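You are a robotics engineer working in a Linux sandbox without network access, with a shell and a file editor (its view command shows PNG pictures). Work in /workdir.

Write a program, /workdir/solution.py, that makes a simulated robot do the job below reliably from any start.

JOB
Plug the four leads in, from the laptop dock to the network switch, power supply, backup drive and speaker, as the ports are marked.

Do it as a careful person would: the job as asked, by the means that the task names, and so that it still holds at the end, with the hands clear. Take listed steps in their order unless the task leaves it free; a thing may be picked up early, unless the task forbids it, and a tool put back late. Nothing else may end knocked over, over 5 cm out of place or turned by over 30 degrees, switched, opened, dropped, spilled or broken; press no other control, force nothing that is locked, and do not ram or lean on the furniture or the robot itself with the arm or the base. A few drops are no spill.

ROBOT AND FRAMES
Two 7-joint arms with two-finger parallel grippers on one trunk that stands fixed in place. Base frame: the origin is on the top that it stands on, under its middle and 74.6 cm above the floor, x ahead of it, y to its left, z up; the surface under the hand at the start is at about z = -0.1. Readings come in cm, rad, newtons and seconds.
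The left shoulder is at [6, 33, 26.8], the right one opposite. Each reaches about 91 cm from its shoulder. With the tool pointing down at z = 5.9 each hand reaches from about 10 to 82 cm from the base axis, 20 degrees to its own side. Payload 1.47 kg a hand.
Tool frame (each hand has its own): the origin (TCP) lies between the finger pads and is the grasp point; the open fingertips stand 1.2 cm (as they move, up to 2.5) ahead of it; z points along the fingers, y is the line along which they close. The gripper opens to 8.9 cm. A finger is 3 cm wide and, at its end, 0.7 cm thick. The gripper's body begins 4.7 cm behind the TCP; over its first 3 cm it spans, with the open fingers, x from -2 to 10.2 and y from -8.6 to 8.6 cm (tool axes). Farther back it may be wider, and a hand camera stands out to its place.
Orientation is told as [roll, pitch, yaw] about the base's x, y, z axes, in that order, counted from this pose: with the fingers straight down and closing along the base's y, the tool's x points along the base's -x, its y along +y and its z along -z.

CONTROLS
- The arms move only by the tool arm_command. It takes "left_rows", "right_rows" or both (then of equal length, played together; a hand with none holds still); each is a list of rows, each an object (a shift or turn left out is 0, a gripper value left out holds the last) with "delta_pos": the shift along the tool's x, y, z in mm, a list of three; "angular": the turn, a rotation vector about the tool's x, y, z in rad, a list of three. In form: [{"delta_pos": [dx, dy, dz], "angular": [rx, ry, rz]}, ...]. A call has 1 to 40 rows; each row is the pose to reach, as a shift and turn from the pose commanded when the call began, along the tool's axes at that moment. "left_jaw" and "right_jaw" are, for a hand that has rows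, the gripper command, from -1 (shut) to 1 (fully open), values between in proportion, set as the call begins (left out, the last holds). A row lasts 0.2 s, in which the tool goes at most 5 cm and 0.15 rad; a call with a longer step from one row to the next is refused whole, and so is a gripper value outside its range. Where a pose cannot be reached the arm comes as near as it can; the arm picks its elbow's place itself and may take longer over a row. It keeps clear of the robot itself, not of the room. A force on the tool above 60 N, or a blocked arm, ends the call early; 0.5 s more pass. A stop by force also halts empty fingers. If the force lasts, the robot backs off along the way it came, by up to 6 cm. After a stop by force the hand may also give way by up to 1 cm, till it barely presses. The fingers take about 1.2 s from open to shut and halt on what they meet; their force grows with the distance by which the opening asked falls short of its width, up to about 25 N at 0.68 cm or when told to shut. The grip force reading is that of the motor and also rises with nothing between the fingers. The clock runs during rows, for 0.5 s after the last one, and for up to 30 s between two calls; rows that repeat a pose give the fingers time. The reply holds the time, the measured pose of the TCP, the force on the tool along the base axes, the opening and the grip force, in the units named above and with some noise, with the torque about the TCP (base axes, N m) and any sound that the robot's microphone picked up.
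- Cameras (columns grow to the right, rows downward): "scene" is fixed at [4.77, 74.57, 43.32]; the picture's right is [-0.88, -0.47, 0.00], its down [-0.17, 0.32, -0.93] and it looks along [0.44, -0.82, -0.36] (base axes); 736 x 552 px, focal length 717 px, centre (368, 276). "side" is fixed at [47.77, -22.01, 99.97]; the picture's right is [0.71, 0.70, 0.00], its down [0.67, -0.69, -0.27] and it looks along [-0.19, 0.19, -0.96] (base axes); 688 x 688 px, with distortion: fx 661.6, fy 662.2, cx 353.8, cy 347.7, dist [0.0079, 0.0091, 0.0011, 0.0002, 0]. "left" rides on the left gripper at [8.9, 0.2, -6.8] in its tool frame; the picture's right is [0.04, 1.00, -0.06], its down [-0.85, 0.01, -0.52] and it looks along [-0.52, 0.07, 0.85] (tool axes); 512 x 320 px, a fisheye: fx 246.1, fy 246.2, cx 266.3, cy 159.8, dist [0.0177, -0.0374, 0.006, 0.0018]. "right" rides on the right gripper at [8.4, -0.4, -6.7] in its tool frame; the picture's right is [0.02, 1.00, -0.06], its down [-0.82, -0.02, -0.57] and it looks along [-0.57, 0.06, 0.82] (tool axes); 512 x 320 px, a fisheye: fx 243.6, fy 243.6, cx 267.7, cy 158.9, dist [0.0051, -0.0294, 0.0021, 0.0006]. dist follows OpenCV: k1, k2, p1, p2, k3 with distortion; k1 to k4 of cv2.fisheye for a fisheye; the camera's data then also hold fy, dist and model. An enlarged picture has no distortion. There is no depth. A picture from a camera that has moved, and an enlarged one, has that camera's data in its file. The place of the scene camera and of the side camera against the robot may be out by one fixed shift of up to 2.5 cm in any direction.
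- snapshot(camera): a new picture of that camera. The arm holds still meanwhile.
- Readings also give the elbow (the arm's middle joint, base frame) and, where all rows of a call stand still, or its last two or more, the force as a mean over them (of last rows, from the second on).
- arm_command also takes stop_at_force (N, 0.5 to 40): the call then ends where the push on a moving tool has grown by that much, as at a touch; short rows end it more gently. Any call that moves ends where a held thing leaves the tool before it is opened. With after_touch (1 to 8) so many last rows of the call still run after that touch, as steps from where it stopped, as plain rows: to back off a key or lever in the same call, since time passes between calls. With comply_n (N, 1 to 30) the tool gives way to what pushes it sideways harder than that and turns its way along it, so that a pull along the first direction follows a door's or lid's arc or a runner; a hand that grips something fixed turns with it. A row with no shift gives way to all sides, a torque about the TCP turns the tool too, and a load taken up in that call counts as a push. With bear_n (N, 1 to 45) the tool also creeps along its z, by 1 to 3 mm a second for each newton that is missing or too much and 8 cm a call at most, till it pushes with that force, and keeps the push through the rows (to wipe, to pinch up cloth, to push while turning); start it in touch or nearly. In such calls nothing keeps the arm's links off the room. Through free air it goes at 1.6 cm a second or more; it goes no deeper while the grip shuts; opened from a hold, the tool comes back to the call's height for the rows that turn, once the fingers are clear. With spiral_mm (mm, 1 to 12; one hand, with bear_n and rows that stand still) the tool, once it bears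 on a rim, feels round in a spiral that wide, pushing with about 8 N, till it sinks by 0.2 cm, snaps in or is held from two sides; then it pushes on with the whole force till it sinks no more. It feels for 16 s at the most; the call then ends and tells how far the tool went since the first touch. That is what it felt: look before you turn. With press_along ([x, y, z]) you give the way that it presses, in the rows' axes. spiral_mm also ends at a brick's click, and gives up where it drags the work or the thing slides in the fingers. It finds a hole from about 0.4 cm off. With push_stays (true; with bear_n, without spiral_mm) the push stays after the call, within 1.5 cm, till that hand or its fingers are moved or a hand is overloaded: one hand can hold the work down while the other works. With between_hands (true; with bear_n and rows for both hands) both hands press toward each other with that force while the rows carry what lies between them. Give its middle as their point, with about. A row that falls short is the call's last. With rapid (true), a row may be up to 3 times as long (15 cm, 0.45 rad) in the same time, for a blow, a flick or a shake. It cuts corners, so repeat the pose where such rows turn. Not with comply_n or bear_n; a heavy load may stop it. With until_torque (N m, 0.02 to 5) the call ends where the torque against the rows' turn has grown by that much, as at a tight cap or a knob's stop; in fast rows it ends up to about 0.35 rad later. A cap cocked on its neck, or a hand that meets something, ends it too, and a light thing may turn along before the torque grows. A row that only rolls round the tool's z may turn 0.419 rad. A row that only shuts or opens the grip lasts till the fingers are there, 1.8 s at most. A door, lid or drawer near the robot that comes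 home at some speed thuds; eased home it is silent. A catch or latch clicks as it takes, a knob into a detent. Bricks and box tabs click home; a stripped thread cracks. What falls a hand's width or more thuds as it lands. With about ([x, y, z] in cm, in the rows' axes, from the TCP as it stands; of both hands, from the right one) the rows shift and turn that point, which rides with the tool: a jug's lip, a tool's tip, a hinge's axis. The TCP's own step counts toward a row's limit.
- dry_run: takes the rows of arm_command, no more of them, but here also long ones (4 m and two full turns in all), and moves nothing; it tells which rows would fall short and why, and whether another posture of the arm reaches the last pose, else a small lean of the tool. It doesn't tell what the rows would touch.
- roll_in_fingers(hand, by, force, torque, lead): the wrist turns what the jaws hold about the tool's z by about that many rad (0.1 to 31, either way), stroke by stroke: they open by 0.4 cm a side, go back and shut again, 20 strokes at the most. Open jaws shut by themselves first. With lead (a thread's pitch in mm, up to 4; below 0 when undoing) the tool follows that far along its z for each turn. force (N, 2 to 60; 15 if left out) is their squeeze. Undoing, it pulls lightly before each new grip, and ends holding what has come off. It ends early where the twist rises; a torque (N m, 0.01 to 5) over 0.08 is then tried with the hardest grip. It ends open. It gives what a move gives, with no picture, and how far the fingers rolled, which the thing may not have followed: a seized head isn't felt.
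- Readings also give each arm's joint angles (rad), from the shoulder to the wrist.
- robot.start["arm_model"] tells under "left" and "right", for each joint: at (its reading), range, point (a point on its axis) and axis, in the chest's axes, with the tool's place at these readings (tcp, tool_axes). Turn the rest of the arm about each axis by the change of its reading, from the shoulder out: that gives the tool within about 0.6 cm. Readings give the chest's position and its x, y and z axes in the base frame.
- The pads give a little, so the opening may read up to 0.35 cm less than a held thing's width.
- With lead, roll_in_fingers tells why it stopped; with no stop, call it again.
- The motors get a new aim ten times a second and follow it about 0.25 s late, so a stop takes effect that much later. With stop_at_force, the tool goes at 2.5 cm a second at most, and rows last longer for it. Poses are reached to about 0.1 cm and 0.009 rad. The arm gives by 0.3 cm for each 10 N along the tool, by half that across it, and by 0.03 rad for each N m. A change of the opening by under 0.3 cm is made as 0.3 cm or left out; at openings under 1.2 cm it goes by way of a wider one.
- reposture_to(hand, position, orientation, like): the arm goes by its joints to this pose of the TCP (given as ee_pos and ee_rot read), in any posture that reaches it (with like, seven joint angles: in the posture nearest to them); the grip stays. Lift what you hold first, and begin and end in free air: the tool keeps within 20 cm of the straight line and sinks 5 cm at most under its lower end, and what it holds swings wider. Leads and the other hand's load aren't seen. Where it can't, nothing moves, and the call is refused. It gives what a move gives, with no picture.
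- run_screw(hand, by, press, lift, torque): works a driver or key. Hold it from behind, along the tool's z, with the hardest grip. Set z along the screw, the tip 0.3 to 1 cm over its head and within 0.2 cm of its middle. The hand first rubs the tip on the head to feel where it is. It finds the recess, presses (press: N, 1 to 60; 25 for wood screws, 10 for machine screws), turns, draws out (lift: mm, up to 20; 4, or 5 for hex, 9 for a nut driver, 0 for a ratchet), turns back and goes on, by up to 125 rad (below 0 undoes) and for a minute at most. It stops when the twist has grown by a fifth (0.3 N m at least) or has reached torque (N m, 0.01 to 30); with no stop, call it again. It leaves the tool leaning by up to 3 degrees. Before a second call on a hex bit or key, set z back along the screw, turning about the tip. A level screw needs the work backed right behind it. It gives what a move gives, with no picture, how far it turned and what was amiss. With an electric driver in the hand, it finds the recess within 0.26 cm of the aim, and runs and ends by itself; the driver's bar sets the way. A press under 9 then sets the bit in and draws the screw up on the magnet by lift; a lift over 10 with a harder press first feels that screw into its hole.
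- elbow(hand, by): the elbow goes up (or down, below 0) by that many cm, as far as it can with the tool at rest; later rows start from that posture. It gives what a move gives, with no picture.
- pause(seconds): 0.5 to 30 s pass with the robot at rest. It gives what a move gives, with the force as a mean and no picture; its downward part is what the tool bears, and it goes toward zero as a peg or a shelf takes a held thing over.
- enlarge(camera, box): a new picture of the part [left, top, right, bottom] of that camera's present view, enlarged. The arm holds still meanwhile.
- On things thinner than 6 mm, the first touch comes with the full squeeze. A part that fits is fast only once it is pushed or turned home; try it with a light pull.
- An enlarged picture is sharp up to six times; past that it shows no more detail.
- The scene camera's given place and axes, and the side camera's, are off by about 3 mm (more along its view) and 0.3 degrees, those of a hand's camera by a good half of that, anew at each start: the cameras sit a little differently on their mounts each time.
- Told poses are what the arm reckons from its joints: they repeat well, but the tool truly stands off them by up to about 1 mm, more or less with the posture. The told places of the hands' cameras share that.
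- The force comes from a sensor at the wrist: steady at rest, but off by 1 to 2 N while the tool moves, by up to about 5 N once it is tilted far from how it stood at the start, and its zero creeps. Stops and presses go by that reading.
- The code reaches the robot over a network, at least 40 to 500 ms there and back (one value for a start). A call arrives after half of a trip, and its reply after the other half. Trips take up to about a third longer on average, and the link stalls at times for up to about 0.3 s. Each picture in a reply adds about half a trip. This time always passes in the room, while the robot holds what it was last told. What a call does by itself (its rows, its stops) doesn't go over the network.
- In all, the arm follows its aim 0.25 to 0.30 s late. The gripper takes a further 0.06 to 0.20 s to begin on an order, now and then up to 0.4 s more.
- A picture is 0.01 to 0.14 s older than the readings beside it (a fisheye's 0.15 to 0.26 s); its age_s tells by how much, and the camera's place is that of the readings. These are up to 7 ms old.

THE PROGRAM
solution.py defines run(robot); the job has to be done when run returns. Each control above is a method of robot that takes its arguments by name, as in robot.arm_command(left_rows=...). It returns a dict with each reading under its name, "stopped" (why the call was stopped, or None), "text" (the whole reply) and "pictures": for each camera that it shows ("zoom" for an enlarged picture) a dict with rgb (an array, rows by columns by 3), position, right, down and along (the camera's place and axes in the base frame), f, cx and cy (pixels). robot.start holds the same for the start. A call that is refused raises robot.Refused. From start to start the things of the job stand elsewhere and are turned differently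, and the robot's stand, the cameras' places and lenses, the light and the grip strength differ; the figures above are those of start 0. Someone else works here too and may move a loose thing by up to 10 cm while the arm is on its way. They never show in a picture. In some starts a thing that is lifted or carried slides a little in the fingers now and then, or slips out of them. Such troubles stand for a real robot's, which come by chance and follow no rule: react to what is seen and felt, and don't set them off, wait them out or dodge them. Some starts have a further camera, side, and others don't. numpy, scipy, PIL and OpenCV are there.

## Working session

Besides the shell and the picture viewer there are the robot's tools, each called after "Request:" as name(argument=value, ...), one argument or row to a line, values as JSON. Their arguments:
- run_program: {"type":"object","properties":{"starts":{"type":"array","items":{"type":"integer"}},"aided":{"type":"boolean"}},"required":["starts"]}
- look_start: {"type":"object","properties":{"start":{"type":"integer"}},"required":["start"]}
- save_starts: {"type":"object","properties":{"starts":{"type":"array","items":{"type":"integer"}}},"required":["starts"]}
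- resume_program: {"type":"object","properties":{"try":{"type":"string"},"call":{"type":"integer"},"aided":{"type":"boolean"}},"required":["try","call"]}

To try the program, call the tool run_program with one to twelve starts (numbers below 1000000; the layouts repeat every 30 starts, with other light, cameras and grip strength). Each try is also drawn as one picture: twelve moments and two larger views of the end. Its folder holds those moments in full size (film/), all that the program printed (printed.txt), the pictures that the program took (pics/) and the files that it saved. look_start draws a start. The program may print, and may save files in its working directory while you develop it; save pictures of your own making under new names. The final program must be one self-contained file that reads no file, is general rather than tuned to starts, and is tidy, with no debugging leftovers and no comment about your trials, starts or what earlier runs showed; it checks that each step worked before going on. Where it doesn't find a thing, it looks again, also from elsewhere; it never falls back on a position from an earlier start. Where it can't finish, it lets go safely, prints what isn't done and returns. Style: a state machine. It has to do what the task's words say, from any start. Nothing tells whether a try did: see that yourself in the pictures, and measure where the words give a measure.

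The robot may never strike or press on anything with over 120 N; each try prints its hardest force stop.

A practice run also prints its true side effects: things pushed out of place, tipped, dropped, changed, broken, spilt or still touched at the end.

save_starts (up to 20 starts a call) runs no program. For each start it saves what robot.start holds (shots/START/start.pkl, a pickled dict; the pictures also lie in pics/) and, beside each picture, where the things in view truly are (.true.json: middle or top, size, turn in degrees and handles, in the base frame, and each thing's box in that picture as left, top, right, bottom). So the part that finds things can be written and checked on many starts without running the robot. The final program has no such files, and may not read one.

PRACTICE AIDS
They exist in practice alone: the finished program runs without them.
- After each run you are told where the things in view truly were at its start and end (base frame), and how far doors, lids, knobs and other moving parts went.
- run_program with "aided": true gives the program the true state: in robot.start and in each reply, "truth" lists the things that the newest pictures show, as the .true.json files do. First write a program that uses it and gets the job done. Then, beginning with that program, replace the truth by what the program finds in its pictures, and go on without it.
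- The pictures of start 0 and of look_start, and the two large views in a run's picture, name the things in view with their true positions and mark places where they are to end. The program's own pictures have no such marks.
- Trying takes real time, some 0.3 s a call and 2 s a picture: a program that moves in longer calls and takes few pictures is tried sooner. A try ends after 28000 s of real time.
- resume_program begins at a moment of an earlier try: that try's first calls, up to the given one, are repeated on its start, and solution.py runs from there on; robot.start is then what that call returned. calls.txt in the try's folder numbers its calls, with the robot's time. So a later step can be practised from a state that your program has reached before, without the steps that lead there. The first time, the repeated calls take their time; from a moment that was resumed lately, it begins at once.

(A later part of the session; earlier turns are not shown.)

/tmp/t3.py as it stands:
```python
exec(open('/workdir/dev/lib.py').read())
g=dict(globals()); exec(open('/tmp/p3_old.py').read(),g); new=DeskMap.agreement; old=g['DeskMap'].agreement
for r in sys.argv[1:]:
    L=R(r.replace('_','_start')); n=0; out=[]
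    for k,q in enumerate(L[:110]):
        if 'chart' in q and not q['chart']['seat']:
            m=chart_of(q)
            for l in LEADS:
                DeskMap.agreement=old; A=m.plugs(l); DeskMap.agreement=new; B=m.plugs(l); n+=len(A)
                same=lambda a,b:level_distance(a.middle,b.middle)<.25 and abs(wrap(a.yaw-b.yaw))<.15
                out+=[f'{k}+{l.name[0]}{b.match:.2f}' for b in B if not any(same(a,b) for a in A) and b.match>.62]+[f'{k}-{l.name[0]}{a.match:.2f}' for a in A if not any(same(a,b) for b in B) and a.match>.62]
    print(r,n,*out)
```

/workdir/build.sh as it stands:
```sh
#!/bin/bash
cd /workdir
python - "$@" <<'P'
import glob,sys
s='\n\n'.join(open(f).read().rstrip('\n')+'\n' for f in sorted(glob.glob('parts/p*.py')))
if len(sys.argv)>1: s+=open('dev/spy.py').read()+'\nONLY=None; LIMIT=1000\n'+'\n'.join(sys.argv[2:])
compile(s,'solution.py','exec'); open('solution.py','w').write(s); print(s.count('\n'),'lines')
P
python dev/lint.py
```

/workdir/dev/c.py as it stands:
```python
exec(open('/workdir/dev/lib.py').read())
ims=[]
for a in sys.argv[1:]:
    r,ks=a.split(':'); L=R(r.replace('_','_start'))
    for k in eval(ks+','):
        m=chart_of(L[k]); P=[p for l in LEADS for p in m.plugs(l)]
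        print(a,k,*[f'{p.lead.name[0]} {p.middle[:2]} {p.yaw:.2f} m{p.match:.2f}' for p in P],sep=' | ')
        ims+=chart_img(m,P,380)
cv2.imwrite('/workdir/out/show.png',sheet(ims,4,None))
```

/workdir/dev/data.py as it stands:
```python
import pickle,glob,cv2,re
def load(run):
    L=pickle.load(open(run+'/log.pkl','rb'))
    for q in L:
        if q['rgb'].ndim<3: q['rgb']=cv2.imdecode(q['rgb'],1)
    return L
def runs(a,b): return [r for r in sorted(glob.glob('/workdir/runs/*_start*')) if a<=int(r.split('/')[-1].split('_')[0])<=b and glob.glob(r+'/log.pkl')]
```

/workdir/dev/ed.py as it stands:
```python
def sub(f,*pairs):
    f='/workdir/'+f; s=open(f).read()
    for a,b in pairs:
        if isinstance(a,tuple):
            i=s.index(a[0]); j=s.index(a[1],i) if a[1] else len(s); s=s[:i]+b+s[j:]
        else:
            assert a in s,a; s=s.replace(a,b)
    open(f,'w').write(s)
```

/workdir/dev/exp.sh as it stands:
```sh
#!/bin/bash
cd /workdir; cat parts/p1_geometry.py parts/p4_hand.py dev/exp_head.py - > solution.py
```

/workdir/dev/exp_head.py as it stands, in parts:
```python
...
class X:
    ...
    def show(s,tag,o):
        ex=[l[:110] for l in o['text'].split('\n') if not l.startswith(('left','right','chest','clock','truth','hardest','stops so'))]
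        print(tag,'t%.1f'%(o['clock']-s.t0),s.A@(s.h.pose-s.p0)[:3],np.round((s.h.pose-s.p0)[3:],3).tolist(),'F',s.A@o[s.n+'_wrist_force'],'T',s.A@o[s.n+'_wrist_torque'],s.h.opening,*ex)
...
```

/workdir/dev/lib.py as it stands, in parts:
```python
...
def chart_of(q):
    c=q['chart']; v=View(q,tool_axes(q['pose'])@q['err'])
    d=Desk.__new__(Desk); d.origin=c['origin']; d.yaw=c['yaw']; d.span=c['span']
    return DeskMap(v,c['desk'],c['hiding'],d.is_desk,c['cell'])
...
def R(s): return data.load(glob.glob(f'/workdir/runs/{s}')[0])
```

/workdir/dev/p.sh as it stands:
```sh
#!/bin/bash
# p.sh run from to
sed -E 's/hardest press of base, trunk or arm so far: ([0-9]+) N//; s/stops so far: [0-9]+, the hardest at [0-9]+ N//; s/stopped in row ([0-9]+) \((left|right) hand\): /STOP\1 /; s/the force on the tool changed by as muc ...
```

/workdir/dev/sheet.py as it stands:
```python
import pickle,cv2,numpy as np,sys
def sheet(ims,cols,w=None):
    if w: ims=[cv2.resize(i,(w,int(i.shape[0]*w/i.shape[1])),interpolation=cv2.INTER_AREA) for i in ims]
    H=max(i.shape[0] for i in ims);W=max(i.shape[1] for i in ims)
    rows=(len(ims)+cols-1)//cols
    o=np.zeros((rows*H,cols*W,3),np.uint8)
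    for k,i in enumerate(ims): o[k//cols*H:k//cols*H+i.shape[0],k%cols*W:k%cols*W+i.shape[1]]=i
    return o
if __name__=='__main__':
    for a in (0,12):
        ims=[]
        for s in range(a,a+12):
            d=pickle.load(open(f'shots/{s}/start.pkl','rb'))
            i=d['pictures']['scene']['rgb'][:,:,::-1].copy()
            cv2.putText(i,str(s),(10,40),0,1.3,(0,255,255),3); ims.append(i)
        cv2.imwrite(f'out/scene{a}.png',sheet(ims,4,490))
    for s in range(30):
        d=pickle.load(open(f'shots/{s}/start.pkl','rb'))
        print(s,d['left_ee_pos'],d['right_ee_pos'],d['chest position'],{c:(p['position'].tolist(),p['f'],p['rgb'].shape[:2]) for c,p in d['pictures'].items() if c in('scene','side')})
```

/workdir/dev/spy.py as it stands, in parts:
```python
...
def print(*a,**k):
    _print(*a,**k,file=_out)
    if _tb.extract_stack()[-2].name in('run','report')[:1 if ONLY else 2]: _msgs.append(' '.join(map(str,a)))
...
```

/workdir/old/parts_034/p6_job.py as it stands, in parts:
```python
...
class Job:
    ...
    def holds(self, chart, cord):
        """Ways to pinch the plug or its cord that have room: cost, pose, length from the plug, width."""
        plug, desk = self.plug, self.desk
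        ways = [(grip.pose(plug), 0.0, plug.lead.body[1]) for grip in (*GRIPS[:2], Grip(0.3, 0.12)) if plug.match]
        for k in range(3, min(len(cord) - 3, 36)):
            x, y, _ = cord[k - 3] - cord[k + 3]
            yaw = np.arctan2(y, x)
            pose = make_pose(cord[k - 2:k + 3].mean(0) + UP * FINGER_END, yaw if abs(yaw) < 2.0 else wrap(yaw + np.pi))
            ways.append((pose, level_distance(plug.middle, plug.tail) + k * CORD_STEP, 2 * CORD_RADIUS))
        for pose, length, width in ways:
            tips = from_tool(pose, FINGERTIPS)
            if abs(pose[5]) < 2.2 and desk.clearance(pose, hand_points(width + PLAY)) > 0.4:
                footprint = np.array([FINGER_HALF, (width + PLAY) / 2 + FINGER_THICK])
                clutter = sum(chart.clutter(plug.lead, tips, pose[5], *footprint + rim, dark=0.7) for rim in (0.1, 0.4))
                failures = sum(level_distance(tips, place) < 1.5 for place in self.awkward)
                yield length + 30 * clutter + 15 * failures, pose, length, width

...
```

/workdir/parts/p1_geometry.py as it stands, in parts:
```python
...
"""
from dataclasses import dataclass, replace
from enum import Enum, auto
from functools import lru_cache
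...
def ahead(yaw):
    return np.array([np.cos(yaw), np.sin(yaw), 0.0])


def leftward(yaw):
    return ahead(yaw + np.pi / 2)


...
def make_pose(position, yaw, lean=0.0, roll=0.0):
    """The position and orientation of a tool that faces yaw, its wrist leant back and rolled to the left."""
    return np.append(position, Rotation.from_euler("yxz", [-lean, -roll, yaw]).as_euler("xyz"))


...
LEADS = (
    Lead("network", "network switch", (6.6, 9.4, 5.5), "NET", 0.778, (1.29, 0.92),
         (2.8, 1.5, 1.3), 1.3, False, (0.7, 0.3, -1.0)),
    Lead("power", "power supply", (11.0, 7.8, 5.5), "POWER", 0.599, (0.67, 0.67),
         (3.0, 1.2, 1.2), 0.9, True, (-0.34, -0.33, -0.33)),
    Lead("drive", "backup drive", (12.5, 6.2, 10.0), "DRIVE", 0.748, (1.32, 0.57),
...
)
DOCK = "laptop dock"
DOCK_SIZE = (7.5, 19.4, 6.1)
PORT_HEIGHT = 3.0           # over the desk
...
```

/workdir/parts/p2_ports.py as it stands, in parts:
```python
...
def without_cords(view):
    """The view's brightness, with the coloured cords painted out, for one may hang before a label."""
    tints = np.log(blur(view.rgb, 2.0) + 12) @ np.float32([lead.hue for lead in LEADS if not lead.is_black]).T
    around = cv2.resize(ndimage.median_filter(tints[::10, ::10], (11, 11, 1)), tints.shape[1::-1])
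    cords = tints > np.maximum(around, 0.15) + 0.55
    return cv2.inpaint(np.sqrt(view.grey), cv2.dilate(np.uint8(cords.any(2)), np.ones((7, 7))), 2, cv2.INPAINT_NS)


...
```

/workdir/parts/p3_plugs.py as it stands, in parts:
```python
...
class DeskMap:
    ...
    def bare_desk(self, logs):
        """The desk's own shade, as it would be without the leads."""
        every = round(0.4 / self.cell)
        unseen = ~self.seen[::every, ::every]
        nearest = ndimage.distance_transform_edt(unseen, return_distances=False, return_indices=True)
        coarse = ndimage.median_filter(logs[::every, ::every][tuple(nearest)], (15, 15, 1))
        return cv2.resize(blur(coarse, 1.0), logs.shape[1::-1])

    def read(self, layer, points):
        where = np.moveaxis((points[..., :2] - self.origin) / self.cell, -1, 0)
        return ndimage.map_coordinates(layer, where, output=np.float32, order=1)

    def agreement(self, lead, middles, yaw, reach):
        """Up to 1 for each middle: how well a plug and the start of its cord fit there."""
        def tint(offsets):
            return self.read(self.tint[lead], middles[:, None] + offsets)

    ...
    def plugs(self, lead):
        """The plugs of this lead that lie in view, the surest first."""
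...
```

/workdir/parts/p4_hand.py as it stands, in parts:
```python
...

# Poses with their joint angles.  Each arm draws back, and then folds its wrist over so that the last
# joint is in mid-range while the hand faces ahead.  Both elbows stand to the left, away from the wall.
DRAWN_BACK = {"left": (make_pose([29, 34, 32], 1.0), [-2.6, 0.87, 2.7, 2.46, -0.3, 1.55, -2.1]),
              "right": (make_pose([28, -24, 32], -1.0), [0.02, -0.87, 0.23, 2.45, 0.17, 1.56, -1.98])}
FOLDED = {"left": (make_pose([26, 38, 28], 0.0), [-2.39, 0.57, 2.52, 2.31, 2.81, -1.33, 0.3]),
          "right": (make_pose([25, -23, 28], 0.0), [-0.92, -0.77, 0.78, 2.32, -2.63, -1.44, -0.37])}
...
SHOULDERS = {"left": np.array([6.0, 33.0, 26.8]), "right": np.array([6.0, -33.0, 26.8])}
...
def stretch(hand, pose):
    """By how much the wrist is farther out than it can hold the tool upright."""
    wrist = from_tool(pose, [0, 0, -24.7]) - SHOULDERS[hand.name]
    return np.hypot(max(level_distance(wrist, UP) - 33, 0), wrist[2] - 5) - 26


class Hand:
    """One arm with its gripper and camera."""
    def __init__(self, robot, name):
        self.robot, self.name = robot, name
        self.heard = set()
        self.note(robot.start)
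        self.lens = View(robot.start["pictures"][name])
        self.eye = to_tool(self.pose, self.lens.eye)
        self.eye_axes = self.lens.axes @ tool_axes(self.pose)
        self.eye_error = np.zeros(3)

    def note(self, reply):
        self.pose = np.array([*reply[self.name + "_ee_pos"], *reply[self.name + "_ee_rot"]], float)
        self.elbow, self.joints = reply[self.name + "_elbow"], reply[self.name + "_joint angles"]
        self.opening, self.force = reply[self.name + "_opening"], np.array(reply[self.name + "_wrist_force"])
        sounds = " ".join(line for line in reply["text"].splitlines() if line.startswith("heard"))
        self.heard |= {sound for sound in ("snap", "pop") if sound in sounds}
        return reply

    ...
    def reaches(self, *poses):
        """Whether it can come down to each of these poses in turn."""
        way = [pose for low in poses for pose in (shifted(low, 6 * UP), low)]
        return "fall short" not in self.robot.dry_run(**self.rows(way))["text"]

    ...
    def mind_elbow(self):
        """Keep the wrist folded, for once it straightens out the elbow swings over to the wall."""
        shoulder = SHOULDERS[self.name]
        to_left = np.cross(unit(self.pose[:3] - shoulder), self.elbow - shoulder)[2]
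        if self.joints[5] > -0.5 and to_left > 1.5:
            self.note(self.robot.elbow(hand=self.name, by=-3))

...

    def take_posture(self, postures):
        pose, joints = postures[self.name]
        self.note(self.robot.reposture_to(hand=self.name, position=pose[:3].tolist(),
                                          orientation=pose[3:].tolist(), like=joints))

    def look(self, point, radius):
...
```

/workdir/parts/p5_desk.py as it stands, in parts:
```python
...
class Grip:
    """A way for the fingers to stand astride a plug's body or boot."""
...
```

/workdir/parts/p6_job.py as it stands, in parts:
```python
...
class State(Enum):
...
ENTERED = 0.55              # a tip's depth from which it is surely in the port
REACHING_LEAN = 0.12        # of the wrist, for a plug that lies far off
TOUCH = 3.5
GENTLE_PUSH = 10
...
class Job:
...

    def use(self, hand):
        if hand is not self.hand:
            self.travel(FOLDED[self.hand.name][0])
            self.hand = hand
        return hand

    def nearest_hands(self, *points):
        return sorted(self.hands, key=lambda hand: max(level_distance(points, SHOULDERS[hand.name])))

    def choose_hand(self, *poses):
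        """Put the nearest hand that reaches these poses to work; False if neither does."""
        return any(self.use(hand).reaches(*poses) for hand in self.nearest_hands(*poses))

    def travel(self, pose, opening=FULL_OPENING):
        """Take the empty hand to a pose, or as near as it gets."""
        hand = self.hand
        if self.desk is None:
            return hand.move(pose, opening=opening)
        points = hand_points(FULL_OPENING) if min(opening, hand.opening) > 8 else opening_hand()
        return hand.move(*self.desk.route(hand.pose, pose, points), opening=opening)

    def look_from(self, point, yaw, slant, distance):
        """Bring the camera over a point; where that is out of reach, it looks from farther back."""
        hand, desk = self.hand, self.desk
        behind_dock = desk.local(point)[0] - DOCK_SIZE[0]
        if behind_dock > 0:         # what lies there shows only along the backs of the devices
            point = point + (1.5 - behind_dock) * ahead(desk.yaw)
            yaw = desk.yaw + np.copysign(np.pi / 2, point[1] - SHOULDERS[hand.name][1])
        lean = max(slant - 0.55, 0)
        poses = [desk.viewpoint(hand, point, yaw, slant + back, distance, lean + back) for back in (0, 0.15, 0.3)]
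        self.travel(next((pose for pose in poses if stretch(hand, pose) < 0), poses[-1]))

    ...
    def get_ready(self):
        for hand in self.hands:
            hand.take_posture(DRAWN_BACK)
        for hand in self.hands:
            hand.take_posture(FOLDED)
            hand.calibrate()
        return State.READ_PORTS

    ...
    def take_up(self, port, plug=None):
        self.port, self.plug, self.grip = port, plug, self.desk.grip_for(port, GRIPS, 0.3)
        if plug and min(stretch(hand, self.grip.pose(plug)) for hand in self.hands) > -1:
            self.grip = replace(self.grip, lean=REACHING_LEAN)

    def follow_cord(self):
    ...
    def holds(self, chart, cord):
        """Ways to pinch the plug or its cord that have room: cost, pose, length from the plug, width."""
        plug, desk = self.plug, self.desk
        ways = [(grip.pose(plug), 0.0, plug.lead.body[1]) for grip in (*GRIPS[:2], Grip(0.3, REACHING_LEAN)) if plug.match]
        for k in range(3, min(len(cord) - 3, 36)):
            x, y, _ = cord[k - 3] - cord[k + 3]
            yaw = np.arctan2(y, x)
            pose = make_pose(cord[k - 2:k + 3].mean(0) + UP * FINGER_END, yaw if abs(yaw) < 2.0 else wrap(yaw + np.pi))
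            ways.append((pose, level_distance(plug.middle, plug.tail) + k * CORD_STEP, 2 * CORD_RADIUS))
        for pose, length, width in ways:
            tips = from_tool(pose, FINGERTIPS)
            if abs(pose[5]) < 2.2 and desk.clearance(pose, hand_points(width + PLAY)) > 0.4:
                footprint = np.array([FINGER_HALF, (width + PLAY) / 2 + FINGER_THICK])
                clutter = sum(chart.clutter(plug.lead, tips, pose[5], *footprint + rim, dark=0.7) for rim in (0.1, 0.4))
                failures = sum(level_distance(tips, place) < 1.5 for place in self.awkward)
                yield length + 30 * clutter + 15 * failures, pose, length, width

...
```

Request:
run_program(
  starts=[172,142],
)

```text
start 172: the program ran to its end; ended at 310 s after 213 calls; force stops 0; side effects: none; picture: runs/036_start172/film.png
truly, at the start (base frame, cm): network lead middle [45.2, 6.7, 2.5]; network plug middle [60.4, -3.9, 0.5], turned -63.0 degrees; network plug middle [46.6, 24.4, 0.5], turned -65.0 degrees; power lead middle [36.7, 10.9, 0.4]; power plug middle [46.4, 4.0, 0.4], turned -120.0 degrees; power plug middle [40.7, 13.4, 0.5], turned -123.0 degrees; drive lead middle [31.8, -10.6, 0.1]; drive plug middle [39.7, -12.3, 0.3], turned -154.0 degrees; drive plug middle [32.3, -21.2, 0.3], turned -149.0 degrees; sound lead middle [31.1, -13.4, 0.1]; sound plug middle [42.9, -1.3, 0.4], turned -147.0 degrees; sound plug middle [41.5, -27.1, 0.4], turned -67.0 degrees
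truly, at the end (base frame, cm): network lead middle [45.6, 11.6, 2.7]; network plug middle [60.2, -3.2, 0.5], turned -86.0 degrees; network plug middle [39.9, 32.9, 0.5], turned -68.0 degrees; power lead middle [42.3, 18.7, 0.4]; power plug middle [47.4, 9.1, 0.4], turned 11.0 degrees; power plug middle [41.6, 14.3, 0.4], turned 47.0 degrees; drive lead middle [31.8, -10.6, 0.1]; drive plug middle [39.7, -12.3, 0.3], turned -154.0 degrees; drive plug middle [32.3, -21.2, 0.3], turned -149.0 degrees; sound lead middle [31.1, -13.4, 0.1]; sound plug middle [42.9, -1.3, 0.4], turned -147.0 degrees; sound plug middle [41.5, -27.1, 0.4], turned -67.0 degrees
F
find_plug: no room to look x12; END t 310 cpu 39; WANT 47.7,1.7 47.4,32.8 47.3,5.8 47.3,18.3 47.5,-7.3 47.7,-19.6 47.8,-2.9 48.2,-34.1 z2.9 x1

start 142: the program ran to its end; ended at 327 s after 211 calls; force stops 0; side effects: none; picture: runs/036_start142/film.png
truly, at the start (base frame, cm): network lead middle [45.2, 6.7, 2.5]; network plug middle [60.4, -3.9, 0.5], turned -63.0 degrees; network plug middle [46.6, 24.4, 0.5], turned -65.0 degrees; power lead middle [36.7, 10.9, 0.4]; power plug middle [46.4, 4.0, 0.4], turned -120.0 degrees; power plug middle [40.7, 13.4, 0.5], turned -123.0 degrees; drive lead middle [31.8, -10.6, 0.1]; drive plug middle [39.7, -12.3, 0.3], turned -154.0 degrees; drive plug middle [32.3, -21.2, 0.3], turned -149.0 degrees; sound lead middle [31.0, -13.4, 0.1]; sound plug middle [43.0, -1.3, 0.4], turned -147.0 degrees; sound plug middle [41.5, -27.1, 0.4], turned -69.0 degrees
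truly, at the end (base frame, cm): network lead middle [47.5, 12.4, 3.0]; network plug middle [60.2, -3.1, 0.5], turned -85.0 degrees; network plug middle [47.5, 32.9, 2.9], turned -89.0 degrees; power lead middle [44.3, 18.8, 0.4]; power plug middle [47.2, 8.6, 0.4], turned -1.0 degrees; power plug middle [41.7, 13.9, 0.4], turned 23.0 degrees; drive lead middle [31.8, -10.6, 0.1]; drive plug middle [39.7, -12.3, 0.3], turned -154.0 degrees; drive plug middle [32.3, -21.2, 0.3], turned -149.0 degrees; sound lead middle [31.0, -13.4, 0.1]; sound plug middle [43.0, -1.3, 0.4], turned -147.0 degrees; sound plug middle [41.5, -27.1, 0.4], turned -69.0 degrees
FFF.nF
free_plug: there is no room to take the network lead x3; END t 327 cpu 36; WANT 47.6,1.7 47.4,32.8 47.5,5.8 47.2,18.3 47.5,-7.4 47.7,-19.8 47.8,-3.0 48.2,-34.2 z2.9 x1
```

```bash
cd /workdir; dev/p.sh 036_172 | grep -B9 -m1 "no room to look" | cut -c1-120; echo; dev/p.sh 036_142 | grep "== f[r]\|== [gs]\|pic | [0-9]* | n\|^[a-z_]*:\|dry\|clutter" | cut -c1-110 | uniq | sed -n 7,26p; python - <<'E'
exec(open('/workdir/dev/lib.py').read())
ims=[]
L=R('036_start142'); S=[k for k,q in enumerate(L) if abs(q['pose'][5])>1.4 and q['pose'][1]<20]; print(S)
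ims=[L[k]['rgb'][:,:,::-1].copy() for k in S[:3]]
L=R('036_start172'); k=[k for k,q in enumerate(L) if q['tag']=='free_plug'][0]
for j in range(k+1,k+5):
    P=chart_of(L[j]).plugs(LEADS[0]); print(j,[(p.middle[:2],round(float(p.match),2)) for p in P])
ims+=[L[k+3]['rgb'][:,:,::-1].copy()]
cv2.imwrite('out/show.png',sheet(ims,4,380))
E
```

```text
 pic | 21 | n [39.78 32.75] 0.38 m0.69
 50 l [48.01 3.89 26.53] [ 0. -0.15 0.01] [-0.5 0. 0.1] 8.89 
 pic | 22
 52 l [51.8 31.14 26.16] [0. 0. 0.01] [-0.4 -0.3 0. ] 8.89 
 pic | 23
 54 l [30.36 7.63 25.86] [ 0. -0. 0.01] [-0.5 -0.1 0.1] 8.89 
 pic | 24
 56 l [30.03 26.8 25.9 ] [ 0. -0. 0.01] [-0.4 0.1 0.4] 8.89 
 pic | 25
find_plug: no room to look

== free_plug call 38 t 55 pic 22 network network switch
 pic | 22 | n [46.32 24.32] 0.44 m0.75
 pic | 24 | n [39.29 32.76] 0.40 m0.78
 pic | 30 | n [60.05 -3.2 ] 0.10 m0.86
 pic | 31 | n [59.96 -3.18] 0.08 m0.86
== gauge_port call 67 t 109 pic 32 network laptop dock
 dry right hand would fall short: row 1, 2 (row 1: the arm is stretched; short by 1.3 cm and 0.0 rad; another 
 dry left hand would fall short: row 1, 2, 3 (row 1: the arm is stretched; short by 5.9 cm and 0.017 rad; anot
== free_plug call 71 t 116 pic 32 network laptop dock
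 dry right hand would fall short: row 1, 2 (row 1: joint 6 at its end (1 is at the shoulder); short by 5.6 cm 
 dry right hand would fall short: row 1, 2 (row 1: the arm is stretched; short by 1.9 cm and 0.017 rad; anothe
 dry left hand would fall short: row 1, 2 (row 1: joint 6 at its end (1 is at the shoulder); short by 8.3 cm a
 dry left hand would fall short: row 1, 2 (row 1: the arm is stretched; short by 5.9 cm and 0.017 rad; another
free_plug: there is no room to take the network lead
 pic | 34 | n [39.28 32.76] 0.40 m0.78
 pic | 40 | n [59.98 -3.26] 0.12 m0.86 | n [57.4 -7.44] -1.70 m0.56
 pic | 41 | n [59.97 -3.23] 0.09 m0.85
 pic | 42 | n [59.97 -3.22] 0.09 m0.86
== gauge_port call 97 t 149 pic 43 network laptop dock
 dry right hand would fall short: row 1, 2 (row 1: the arm is stretched; short by 1.1 cm and 0.0 rad; another 
[30, 31, 40, 41, 42, 52, 53, 71, 72]
19 []
20 [(array([39.71, 32.7 ]), 0.67)]
21 [(array([39.75, 32.74]), 0.69)]
22 []
```

View /workdir/out/show.png

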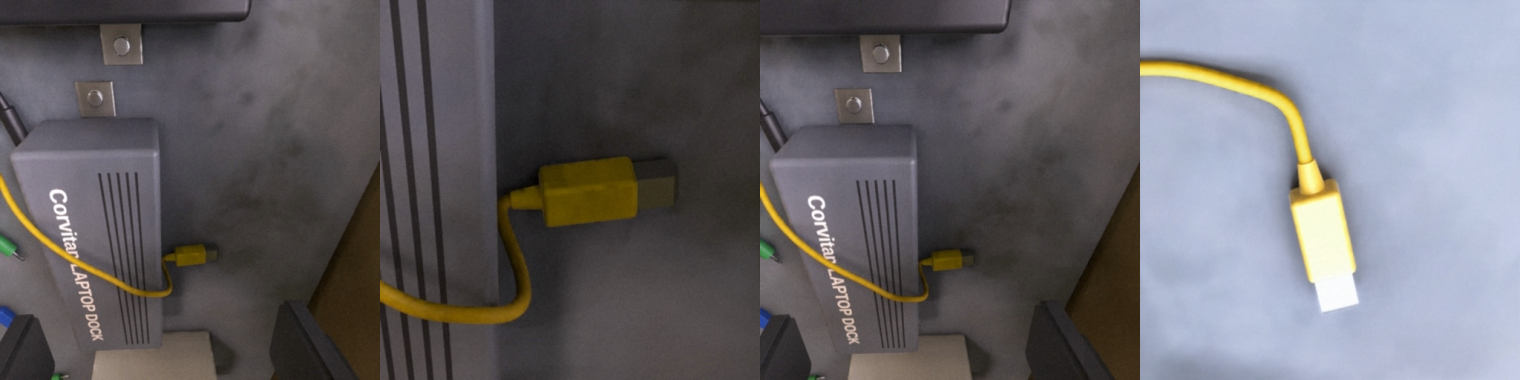

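```bash
cd /workdir && cat > /tmp/e.py <<'E'
import sys; sys.path.insert(0,'/workdir/dev')
from ed import sub
sub('parts/p1_geometry.py',("import dataclass, replace\n","import dataclass\n"))
s=open('parts/p4_hand.py').read(); i=s.index('# Poses with their joint angles.'); j=s.index('FOLDED = {')
s=s[:i]+'''# Resting poses with their joint angles.  Unfolded, an arm reaches farther.  With its wrist folded over,
# the last joint is in mid-range while the hand faces ahead.  Both elbows stand to the left, away from the wall.
UNFOLDED = {"left": (make_pose([29, 34, 32], 1.0), [-2.6, 0.87, 2.7, 2.46, -0.3, 1.55, -2.1]),
            "right": (make_pose([28, -24, 32], -1.0), [0.02, -0.87, 0.23, 2.45, 0.17, 1.56, -1.98])}
'''+s[j:]; open('parts/p4_hand.py','w').write(s)
sub('parts/p4_hand.py',
('''    def take_posture(self, postures):
        pose, joints = postures[self.name]
        self.note(self.robot.reposture_to(hand=self.name, position=pose[:3].tolist(),
                                          orientation=pose[3:].tolist(), like=joints))
''','''    def take_posture(self, posture):
        if posture is not self.posture:
            pose, joints = posture[self.name]
            self.note(self.robot.reposture_to(hand=self.name, position=pose[:3].tolist(),
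                                              orientation=pose[3:].tolist(), like=joints))
            self.posture, self.rest = posture, pose
'''),
("""        self.note(robot.start)
""","""        self.note(robot.start)
        self.posture, self.rest = None, self.pose
"""),
("if self.joints[5] > -0.5 and to_left > 1.5:","if self.posture is FOLDED and self.joints[5] > -0.5 and to_left > 1.5:"),
('''"""By how much the wrist is farther out than it can hold the tool upright."""''','''"""By how much a folded wrist is farther out than it can hold the tool upright."""'''))
sub('parts/p6_job.py',
("hand.take_posture(DRAWN_BACK)","hand.take_posture(UNFOLDED)"),
('''    def use(self, hand):
        if hand is not self.hand:
            self.travel(FOLDED[self.hand.name][0])
            self.hand = hand
        return hand
''','''    def use(self, hand, posture=FOLDED):
        if hand is not self.hand or posture is not hand.posture:
            self.travel(self.hand.rest)
            self.hand.take_posture(FOLDED)
            self.hand = hand
            hand.take_posture(posture)
        return hand
'''),
("""        return any(self.use(hand).reaches(*poses) for hand in self.nearest_hands(*poses))
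""","""        hands = self.nearest_hands(*poses)
        postures = [FOLDED, UNFOLDED] if min(stretch(hand, poses[0]) for hand in hands) > -3 else [FOLDED]
        return any(self.use(hand, posture).reaches(*poses) for posture in postures for hand in hands)
"""),
("""        self.travel(FOLDED[self.hand.name][0])
        return State.DONE""","""        self.travel(self.hand.rest)
        return State.DONE"""),
("(1.5 - behind_dock)","(0.7 - behind_dock)"),
("np.copysign(np.pi / 2, point[1] - SHOULDERS[hand.name][1])","np.copysign(np.pi / 2, SHOULDERS[hand.name][1]) * (-1 if hand.posture is FOLDED else 1)"),
("if stretch(hand, pose) < 0), poses[-1]))","if hand.posture is UNFOLDED or stretch(hand, pose) < 0), poses[-1]))"),
("""        if plug and min(stretch(hand, self.grip.pose(plug)) for hand in self.hands) > -1:
            self.grip = replace(self.grip, lean=REACHING_LEAN)
""",""),
("Grip(0.3, REACHING_LEAN)","Grip(0.3, 0.12)"),
("REACHING_LEAN = 0.12        # of the wrist, for a plug that lies far off\n",""))
E
python /tmp/e.py; ./build.sh dev "LIMIT=300" "ONLY=[0,1]"; python - <<'E'
exec(open('/workdir/dev/lib.py').read())
import pickle
print(np.array([[Hand(type('r',(),dict(start=pickle.load(open(f'shots/{s}/start.pkl','rb')))),n).eye for n in('left','right')] for s in range(30)]).reshape(-1,3).__abs__().max(0))
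L=R('036_start172'); m=chart_of(L[21]); p=m.plugs(LEADS[0])[0]
cs=np.column_stack
def f(x): o=cs(x); print(o); return o
np.column_stack=f; m.agreement(LEADS[0],p.middle[None,:2],p.yaw,.056); m.agreement(LEADS[0],p.middle[None,:2],p.yaw,.1)
print(m.read(m.tint[LEADS[0]],p.middle+np.arange(-1.2,1.3,.1)[:,None]*leftward(p.yaw))); print(m.read(m.tint[LEADS[0]],p.middle+np.arange(1,1.9,.1)[:,None]*ahead(p.yaw)))
E
```

```text
1506 lines
unused: []
long lines: 10
[9.42 0.64 7.11]
[[0.88 0.91 0.26 0.94 0.98]]
[[0.89 0.92 0.36 0.97 0.98]]
[ 0.01  0.   -0.    0.    0.21  0.67  0.33  0.26  0.26  0.26  0.26  0.26  0.26  0.26  0.26  0.26  0.26  0.27  0.35  0.63  0.22  0.02  0.01 -0.   -0.  ]
[0.24 0.24 0.23 0.22 0.21 0.19 0.17 0.14 0.14]
```

```bash
cd /workdir && for f in runs/0{27,28,29,31,33,34}*/trace.txt; do grep -A3 "== sight_plug" $f | grep -o "pic | [0-9]* | . .* m[01].[0-9]*" | awk -v f=${f:5:12} '{print $5, $NF, f}'; done | sort -k2 | awk '{n[$1]++; if(n[$1]<=6) s[$1]=s[$1]" "$2":"substr($3,10)} END{for(k in n) print k,n[k],s[k]}'
```

```text
n 74  m0.59:142 m0.60:172 m0.61:142 m0.61:142 m0.61:142 m0.61:142
p 66  m0.57:172 m0.58:142 m0.65:105 m0.69:112 m0.70:111 m0.72:172
d 63  m0.87:136 m0.88:99/ m0.89:136 m0.90:94/ m0.90:120 m0.90:121
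s 85  m0.78:103 m0.78:103 m0.78:103 m0.79:103 m0.80:94/ m0.80:103
```

Request:
run_program(
  starts=[172,142],
)

```text
start 172: the program ran to its end; ended at 352 s after 196 calls; force stops 0; side effects: none; picture: runs/037_start172/film.png
truly, at the start (base frame, cm): network lead middle [45.2, 6.7, 2.5]; network plug middle [60.4, -3.9, 0.5], turned -63.0 degrees; network plug middle [46.6, 24.4, 0.5], turned -65.0 degrees; power lead middle [36.7, 10.9, 0.4]; power plug middle [46.4, 4.0, 0.4], turned -120.0 degrees; power plug middle [40.7, 13.4, 0.5], turned -123.0 degrees; drive lead middle [31.8, -10.6, 0.1]; drive plug middle [39.7, -12.3, 0.3], turned -154.0 degrees; drive plug middle [32.3, -21.2, 0.3], turned -149.0 degrees; sound lead middle [31.1, -13.4, 0.1]; sound plug middle [42.9, -1.3, 0.4], turned -147.0 degrees; sound plug middle [41.5, -27.1, 0.4], turned -67.0 degrees
truly, at the end (base frame, cm): network lead middle [42.0, 13.7, 2.6]; network plug middle [47.9, 1.5, 2.8], turned -89.0 degrees; network plug middle [47.5, 32.8, 2.8], turned -89.0 degrees; power lead middle [44.3, 19.4, 0.4]; power plug middle [47.2, 9.4, 0.4], turned -4.0 degrees; power plug middle [41.7, 14.5, 0.4], turned 24.0 degrees; drive lead middle [31.8, -10.6, 0.1]; drive plug middle [39.7, -12.3, 0.3], turned -154.0 degrees; drive plug middle [32.3, -21.2, 0.3], turned -149.0 degrees; sound lead middle [31.1, -13.4, 0.1]; sound plug middle [42.9, -1.3, 0.4], turned -147.0 degrees; sound plug middle [41.5, -27.1, 0.4], turned -67.0 degrees
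FF.n.n
free_plug: there is no room to take the network lead; END t 352 cpu 34; WANT 47.7,1.6 47.4,32.8 47.3,5.9 47.3,18.3 47.5,-7.3 47.7,-19.7 47.8,-2.9 48.2,-34.1 z2.9 x1

start 142: the program ran to its end; ended at 306 s after 178 calls; force stops 0; side effects: none; picture: runs/037_start142/film.png
truly, at the start (base frame, cm): network lead middle [45.2, 6.7, 2.5]; network plug middle [60.4, -3.9, 0.5], turned -63.0 degrees; network plug middle [46.6, 24.4, 0.5], turned -65.0 degrees; power lead middle [36.7, 10.9, 0.4]; power plug middle [46.4, 4.0, 0.4], turned -120.0 degrees; power plug middle [40.7, 13.4, 0.5], turned -123.0 degrees; drive lead middle [31.8, -10.6, 0.1]; drive plug middle [39.7, -12.3, 0.3], turned -154.0 degrees; drive plug middle [32.3, -21.2, 0.3], turned -149.0 degrees; sound lead middle [31.0, -13.4, 0.1]; sound plug middle [43.0, -1.3, 0.4], turned -147.0 degrees; sound plug middle [41.5, -27.1, 0.4], turned -69.0 degrees
truly, at the end (base frame, cm): network lead middle [47.6, 12.2, 3.0]; network plug middle [60.2, -3.3, 0.5], turned -82.0 degrees; network plug middle [47.5, 32.8, 2.9], turned -89.0 degrees; power lead middle [44.7, 18.6, 0.4]; power plug middle [47.2, 8.4, 0.4], turned -4.0 degrees; power plug middle [41.7, 13.9, 0.4], turned 19.0 degrees; drive lead middle [31.8, -10.6, 0.1]; drive plug middle [39.7, -12.3, 0.3], turned -154.0 degrees; drive plug middle [32.3, -21.2, 0.3], turned -149.0 degrees; sound lead middle [31.0, -13.4, 0.1]; sound plug middle [43.0, -1.3, 0.4], turned -147.0 degrees; sound plug middle [41.5, -27.1, 0.4], turned -69.0 degrees
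FFF.n
free_plug: there is no room to take the network lead x2; END t 306 cpu 33; WANT 47.7,1.5 47.4,32.8 47.4,5.8 47.3,18.3 47.5,-7.4 47.7,-19.8 47.8,-3.0 48.2,-34.2 z2.9 x1
```

```bash
cd /workdir && dev/p.sh 037_142 | grep "== f[r]\|== [gs]\|pic | [0-9]* | n\|^[a-z_]*:\|dry\|clutter" | cut -c1-110 | uniq | sed -n 9,19p;  n=$(dev/p.sh 037_172 | grep -n "== pick.*dock" | head -1 | cut -d: -f1); dev/p.sh 037_172 $((n-4)) $((n+24)) | cut -c1-110
```

```text
 pic | 21 | n [39.28 32.44] 0.43 m0.77
 pic | 27 | n [59.95 -3.47] 0.12 m0.86 | n [57.4 -7.59] -1.65 m0.56
 pic | 28 | n [59.95 -3.43] 0.11 m0.85
 pic | 29 | n [59.96 -3.43] 0.11 m0.85
== gauge_port call 64 t 104 pic 30 network laptop dock
 dry right hand would fall short: row 1, 2, 3 (row 1: the arm is stretched; short by 4.5 cm and 0.017 rad; ano
 dry left hand would fall short: row 1, 2, 3 (row 1: the arm is stretched; short by 8.9 cm and 0.035 rad; anot
== sight_plug call 73 t 123 pic 31 network laptop dock
 pic | 31 | n [60.08 -3.34] 0.14 m0.83
 clutter 5.52
== free_plug call 75 t 128 pic 32 network laptop dock
== sight_plug call 177 t 299 pic 69 network laptop dock
 178 r [57.74 -8.14 10.99] [-0. 0. -1.56] [ 0. -0.8 -0.2] 8.89 E-28 J1.8,0.9
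 pic | 69 | n [60.04 -3.32] 0.13 m0.71
 clutter 0.18
== pick call 179 t 304 pic 70 network laptop dock
 180 r [59.39 -3.34 6.11] [ 0. -0. 0.13] [ 0.3 -0.8 0.1] 2.47 E-29 J1.6,0.9
 181 r [59.42 -3.34 6.13] [ 0. -0. 0.13] [ 0.2 -1. -0.1] 2.47 E-29 J1.6,0.9
 182 r [59.39 -3.42 3.09] [ 0. -0. 0.13] [ 0.4 -0.8 0.1] 2.47 g7.0 E-29 J1.6,0.9
 183 r [59.37 -3.38 2.35] [0. 0. 0.13] [ 0.3 -0.9 0.8] 2.47 g3.5 E-29 J1.6,0.9 STOP10 touch
 184 r [59.37 -3.38 2.35] [ 0. -0. 0.13] [ 0.4 -0.9 0.3] 2.47 E-29 J1.6,0.9
 185 r [59.37 -3.38 2.44] [ 0. -0. 0.13] [ 0.4 -0.8 0.1] 1.51 E-29 J1.6,0.9
 touch [-0.08 -0.08 -0.07]
== carry call 185 t 320 pic 70 network laptop dock
 186 r [-2.06 0.06 -0.05] [-0. 0. 0.01] [ 0.19 -1. 0. ] 1.51 g8 E-28 J2.0,0.7
 187 r [-2.06 -0.07 0.07] [-0. 0. 0.01] [ 0.19 -0.8 0.1 ] 1.51 E-28 J2.0,0.7
== enter_port call 187 t 334 pic 70 network laptop dock
 188 r [-0.86 0.01 0.06] [-0. -0. 0.01] [ 0.59 -1.21 -0.1 ] 1.48 g3.5 E-28 J2.0,0.8 STOP14 touch
 189 r [ 0.22 -0.01 0.08] [-0. 0.01 0.01] [-7.53 -2.82 2.3 ] 1.48 b10.0 E-28 J1.9,0.8 heard: snap
== push_home call 189 t 339 pic 70 network laptop dock
 190 r [ 0.25 -0. 0.06] [-0.01 0.01 0.02] [-17.36 -5.61 6.4 ] 1.51 b18.0 E-28 J1.9,0.8
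 191 r [ 0.26 -0.03 0.03] [0. 0.01 0.02] [ 0.82 1.39 -2.7 ] 1.51 g3.5 E-28 J1.9,0.8 STOP4 touch
 192 r [ 0.25 -0.1 0.11] [0. 0. 0.01] [ 0.39 -1. 0. ] 2.68 E-28 J1.9,0.8
 193 r [ 0.25 -0.09 5.15] [0. 0. 0.01] [ 0.29 -1. 0.1 ] 2.68 E-29 J1.9,0.9
== check_seat call 193 t 346 pic 70 network laptop dock
 194 r [52.07 2.19 13.37] [0. 0. 0.01] [ 0.3 -1. 0. ] 8.89 E-28 J1.7,1.0
 seat network -0.28
== take_stock call 195 t 349 pic 71 network laptop dock
== withdraw call 195 t 349 pic 71 network laptop dock
 196 r [ 27.9 -23.95 31.95] [ 0. -0. -1.] [ 0.5 -0.9 0.2] 8.89 E-28 J2.4,1.6
```

```bash
cd /workdir && python dev/c.py 037_142:31 037_172:69
```

```text
037_142:31 | 31 | n [60.08 -3.35] 0.14 m0.81
037_172:69 | 69 | n [60.05 -3.32] 0.13 m0.73
```

View /workdir/out/show.png

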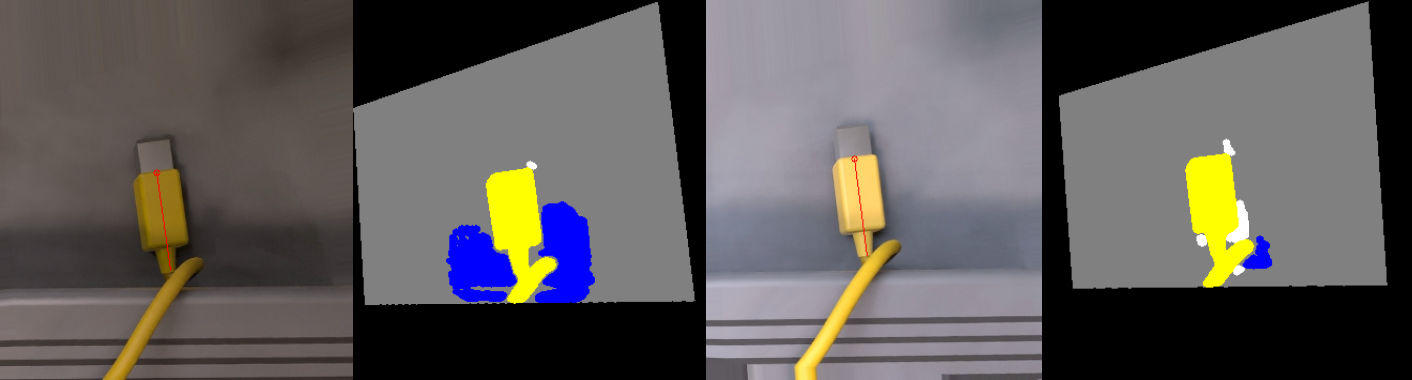

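```bash
cd /workdir && cp parts/p3_plugs.py /tmp/p3_old.py && cat > /tmp/e.py <<'E'
import sys; sys.path.insert(0,'/workdir/dev')
from ed import sub
sub('parts/p3_plugs.py',
("""        unseen = ~self.seen[::every, ::every]
        nearest = ndimage.distance_transform_edt(unseen, return_distances=False, return_indices=True)
        coarse = ndimage.median_filter(logs[::every, ::every][tuple(nearest)], (15, 15, 1))
""","""        coarse, seen = logs[::every, ::every], self.seen[::every, ::every]
        usual = np.median(coarse[seen], 0) if seen.any() else 0
        bare = seen & (((coarse - usual) @ HUES).max(2) < 0.4)
        nearest = ndimage.distance_transform_edt(~bare, return_distances=False, return_indices=True)
        coarse = ndimage.median_filter(coarse[tuple(nearest)], (15, 15, 1))
"""))
sub('parts/p2_ports.py',("np.float32([lead.hue for lead in LEADS if not lead.is_black]).T","HUES"))
sub('parts/p1_geometry.py',('DOCK = "laptop dock"\n','HUES = np.float32([lead.hue for lead in LEADS if not lead.is_black]).T\nDOCK = "laptop dock"\n'))
E
python /tmp/e.py; ./build.sh dev "LIMIT=1200"; sed -i 's/\.agreement/.bare_desk/g' /tmp/t3.py
export OMP_NUM_THREADS=1; (timeout 500 python /tmp/t3.py 034_136 031_125 028_93 028_101 > /tmp/a.txt 2>&1 &  timeout 500 python /tmp/t3.py 033_132 029_105 029_111 031_126 > /tmp/b.txt 2>&1; wait); cat /tmp/a.txt /tmp/b.txt; python - <<'E'
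exec(open('/workdir/dev/lib.py').read())
m=chart_of(R('037_start142')[31]); print([m.mask[l].sum()*m.cell**2 for l in LEADS])
E
```

```text
1508 lines
unused: []
long lines: 10
034_136 109
031_125 72
028_93 58
028_101 53
[np.float64(7.696000000000001), np.float64(1.6640000000000001), np.float64(0.0), np.float64(0.0)]
```

```bash
cd /workdir && sed -i 's/            m=chart_of(q)/            DeskMap.bare_desk=old; m0=chart_of(q); DeskMap.bare_desk=new; m=chart_of(q)/; s/A=m.plugs(l)/A=m0.plugs(l)/; s/L\[:110\]/L[:80]/; s/print(r,n,\*out)/print(r,n,*out,flush=True)/' /tmp/t3.py
export OMP_NUM_THREADS=1; (timeout 540 python /tmp/t3.py 034_136 031_125 028_93 028_101 > /tmp/a.txt 2>&1 &  timeout 540 python /tmp/t3.py 033_132 029_105 029_111 031_126 > /tmp/b.txt 2>&1; wait); cat /tmp/a.txt /tmp/b.txt; free -g | head -2
```

```text
034_136 86 19+s0.76 20+s0.74 29+s0.79 34+s0.75 40+s0.78 58+s0.76 61+s0.76 63+s0.76 66-p0.65 69+s0.75 72+s0.76
031_125 72
028_93 59 31+p0.66 31-p0.73
028_101 53
033_132 75 75+p0.71 75-p0.71
029_105 51
029_111 92
031_126 83
               total        used        free      shared  buff/cache   available
Mem:               3           0           3           0           0           3
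```

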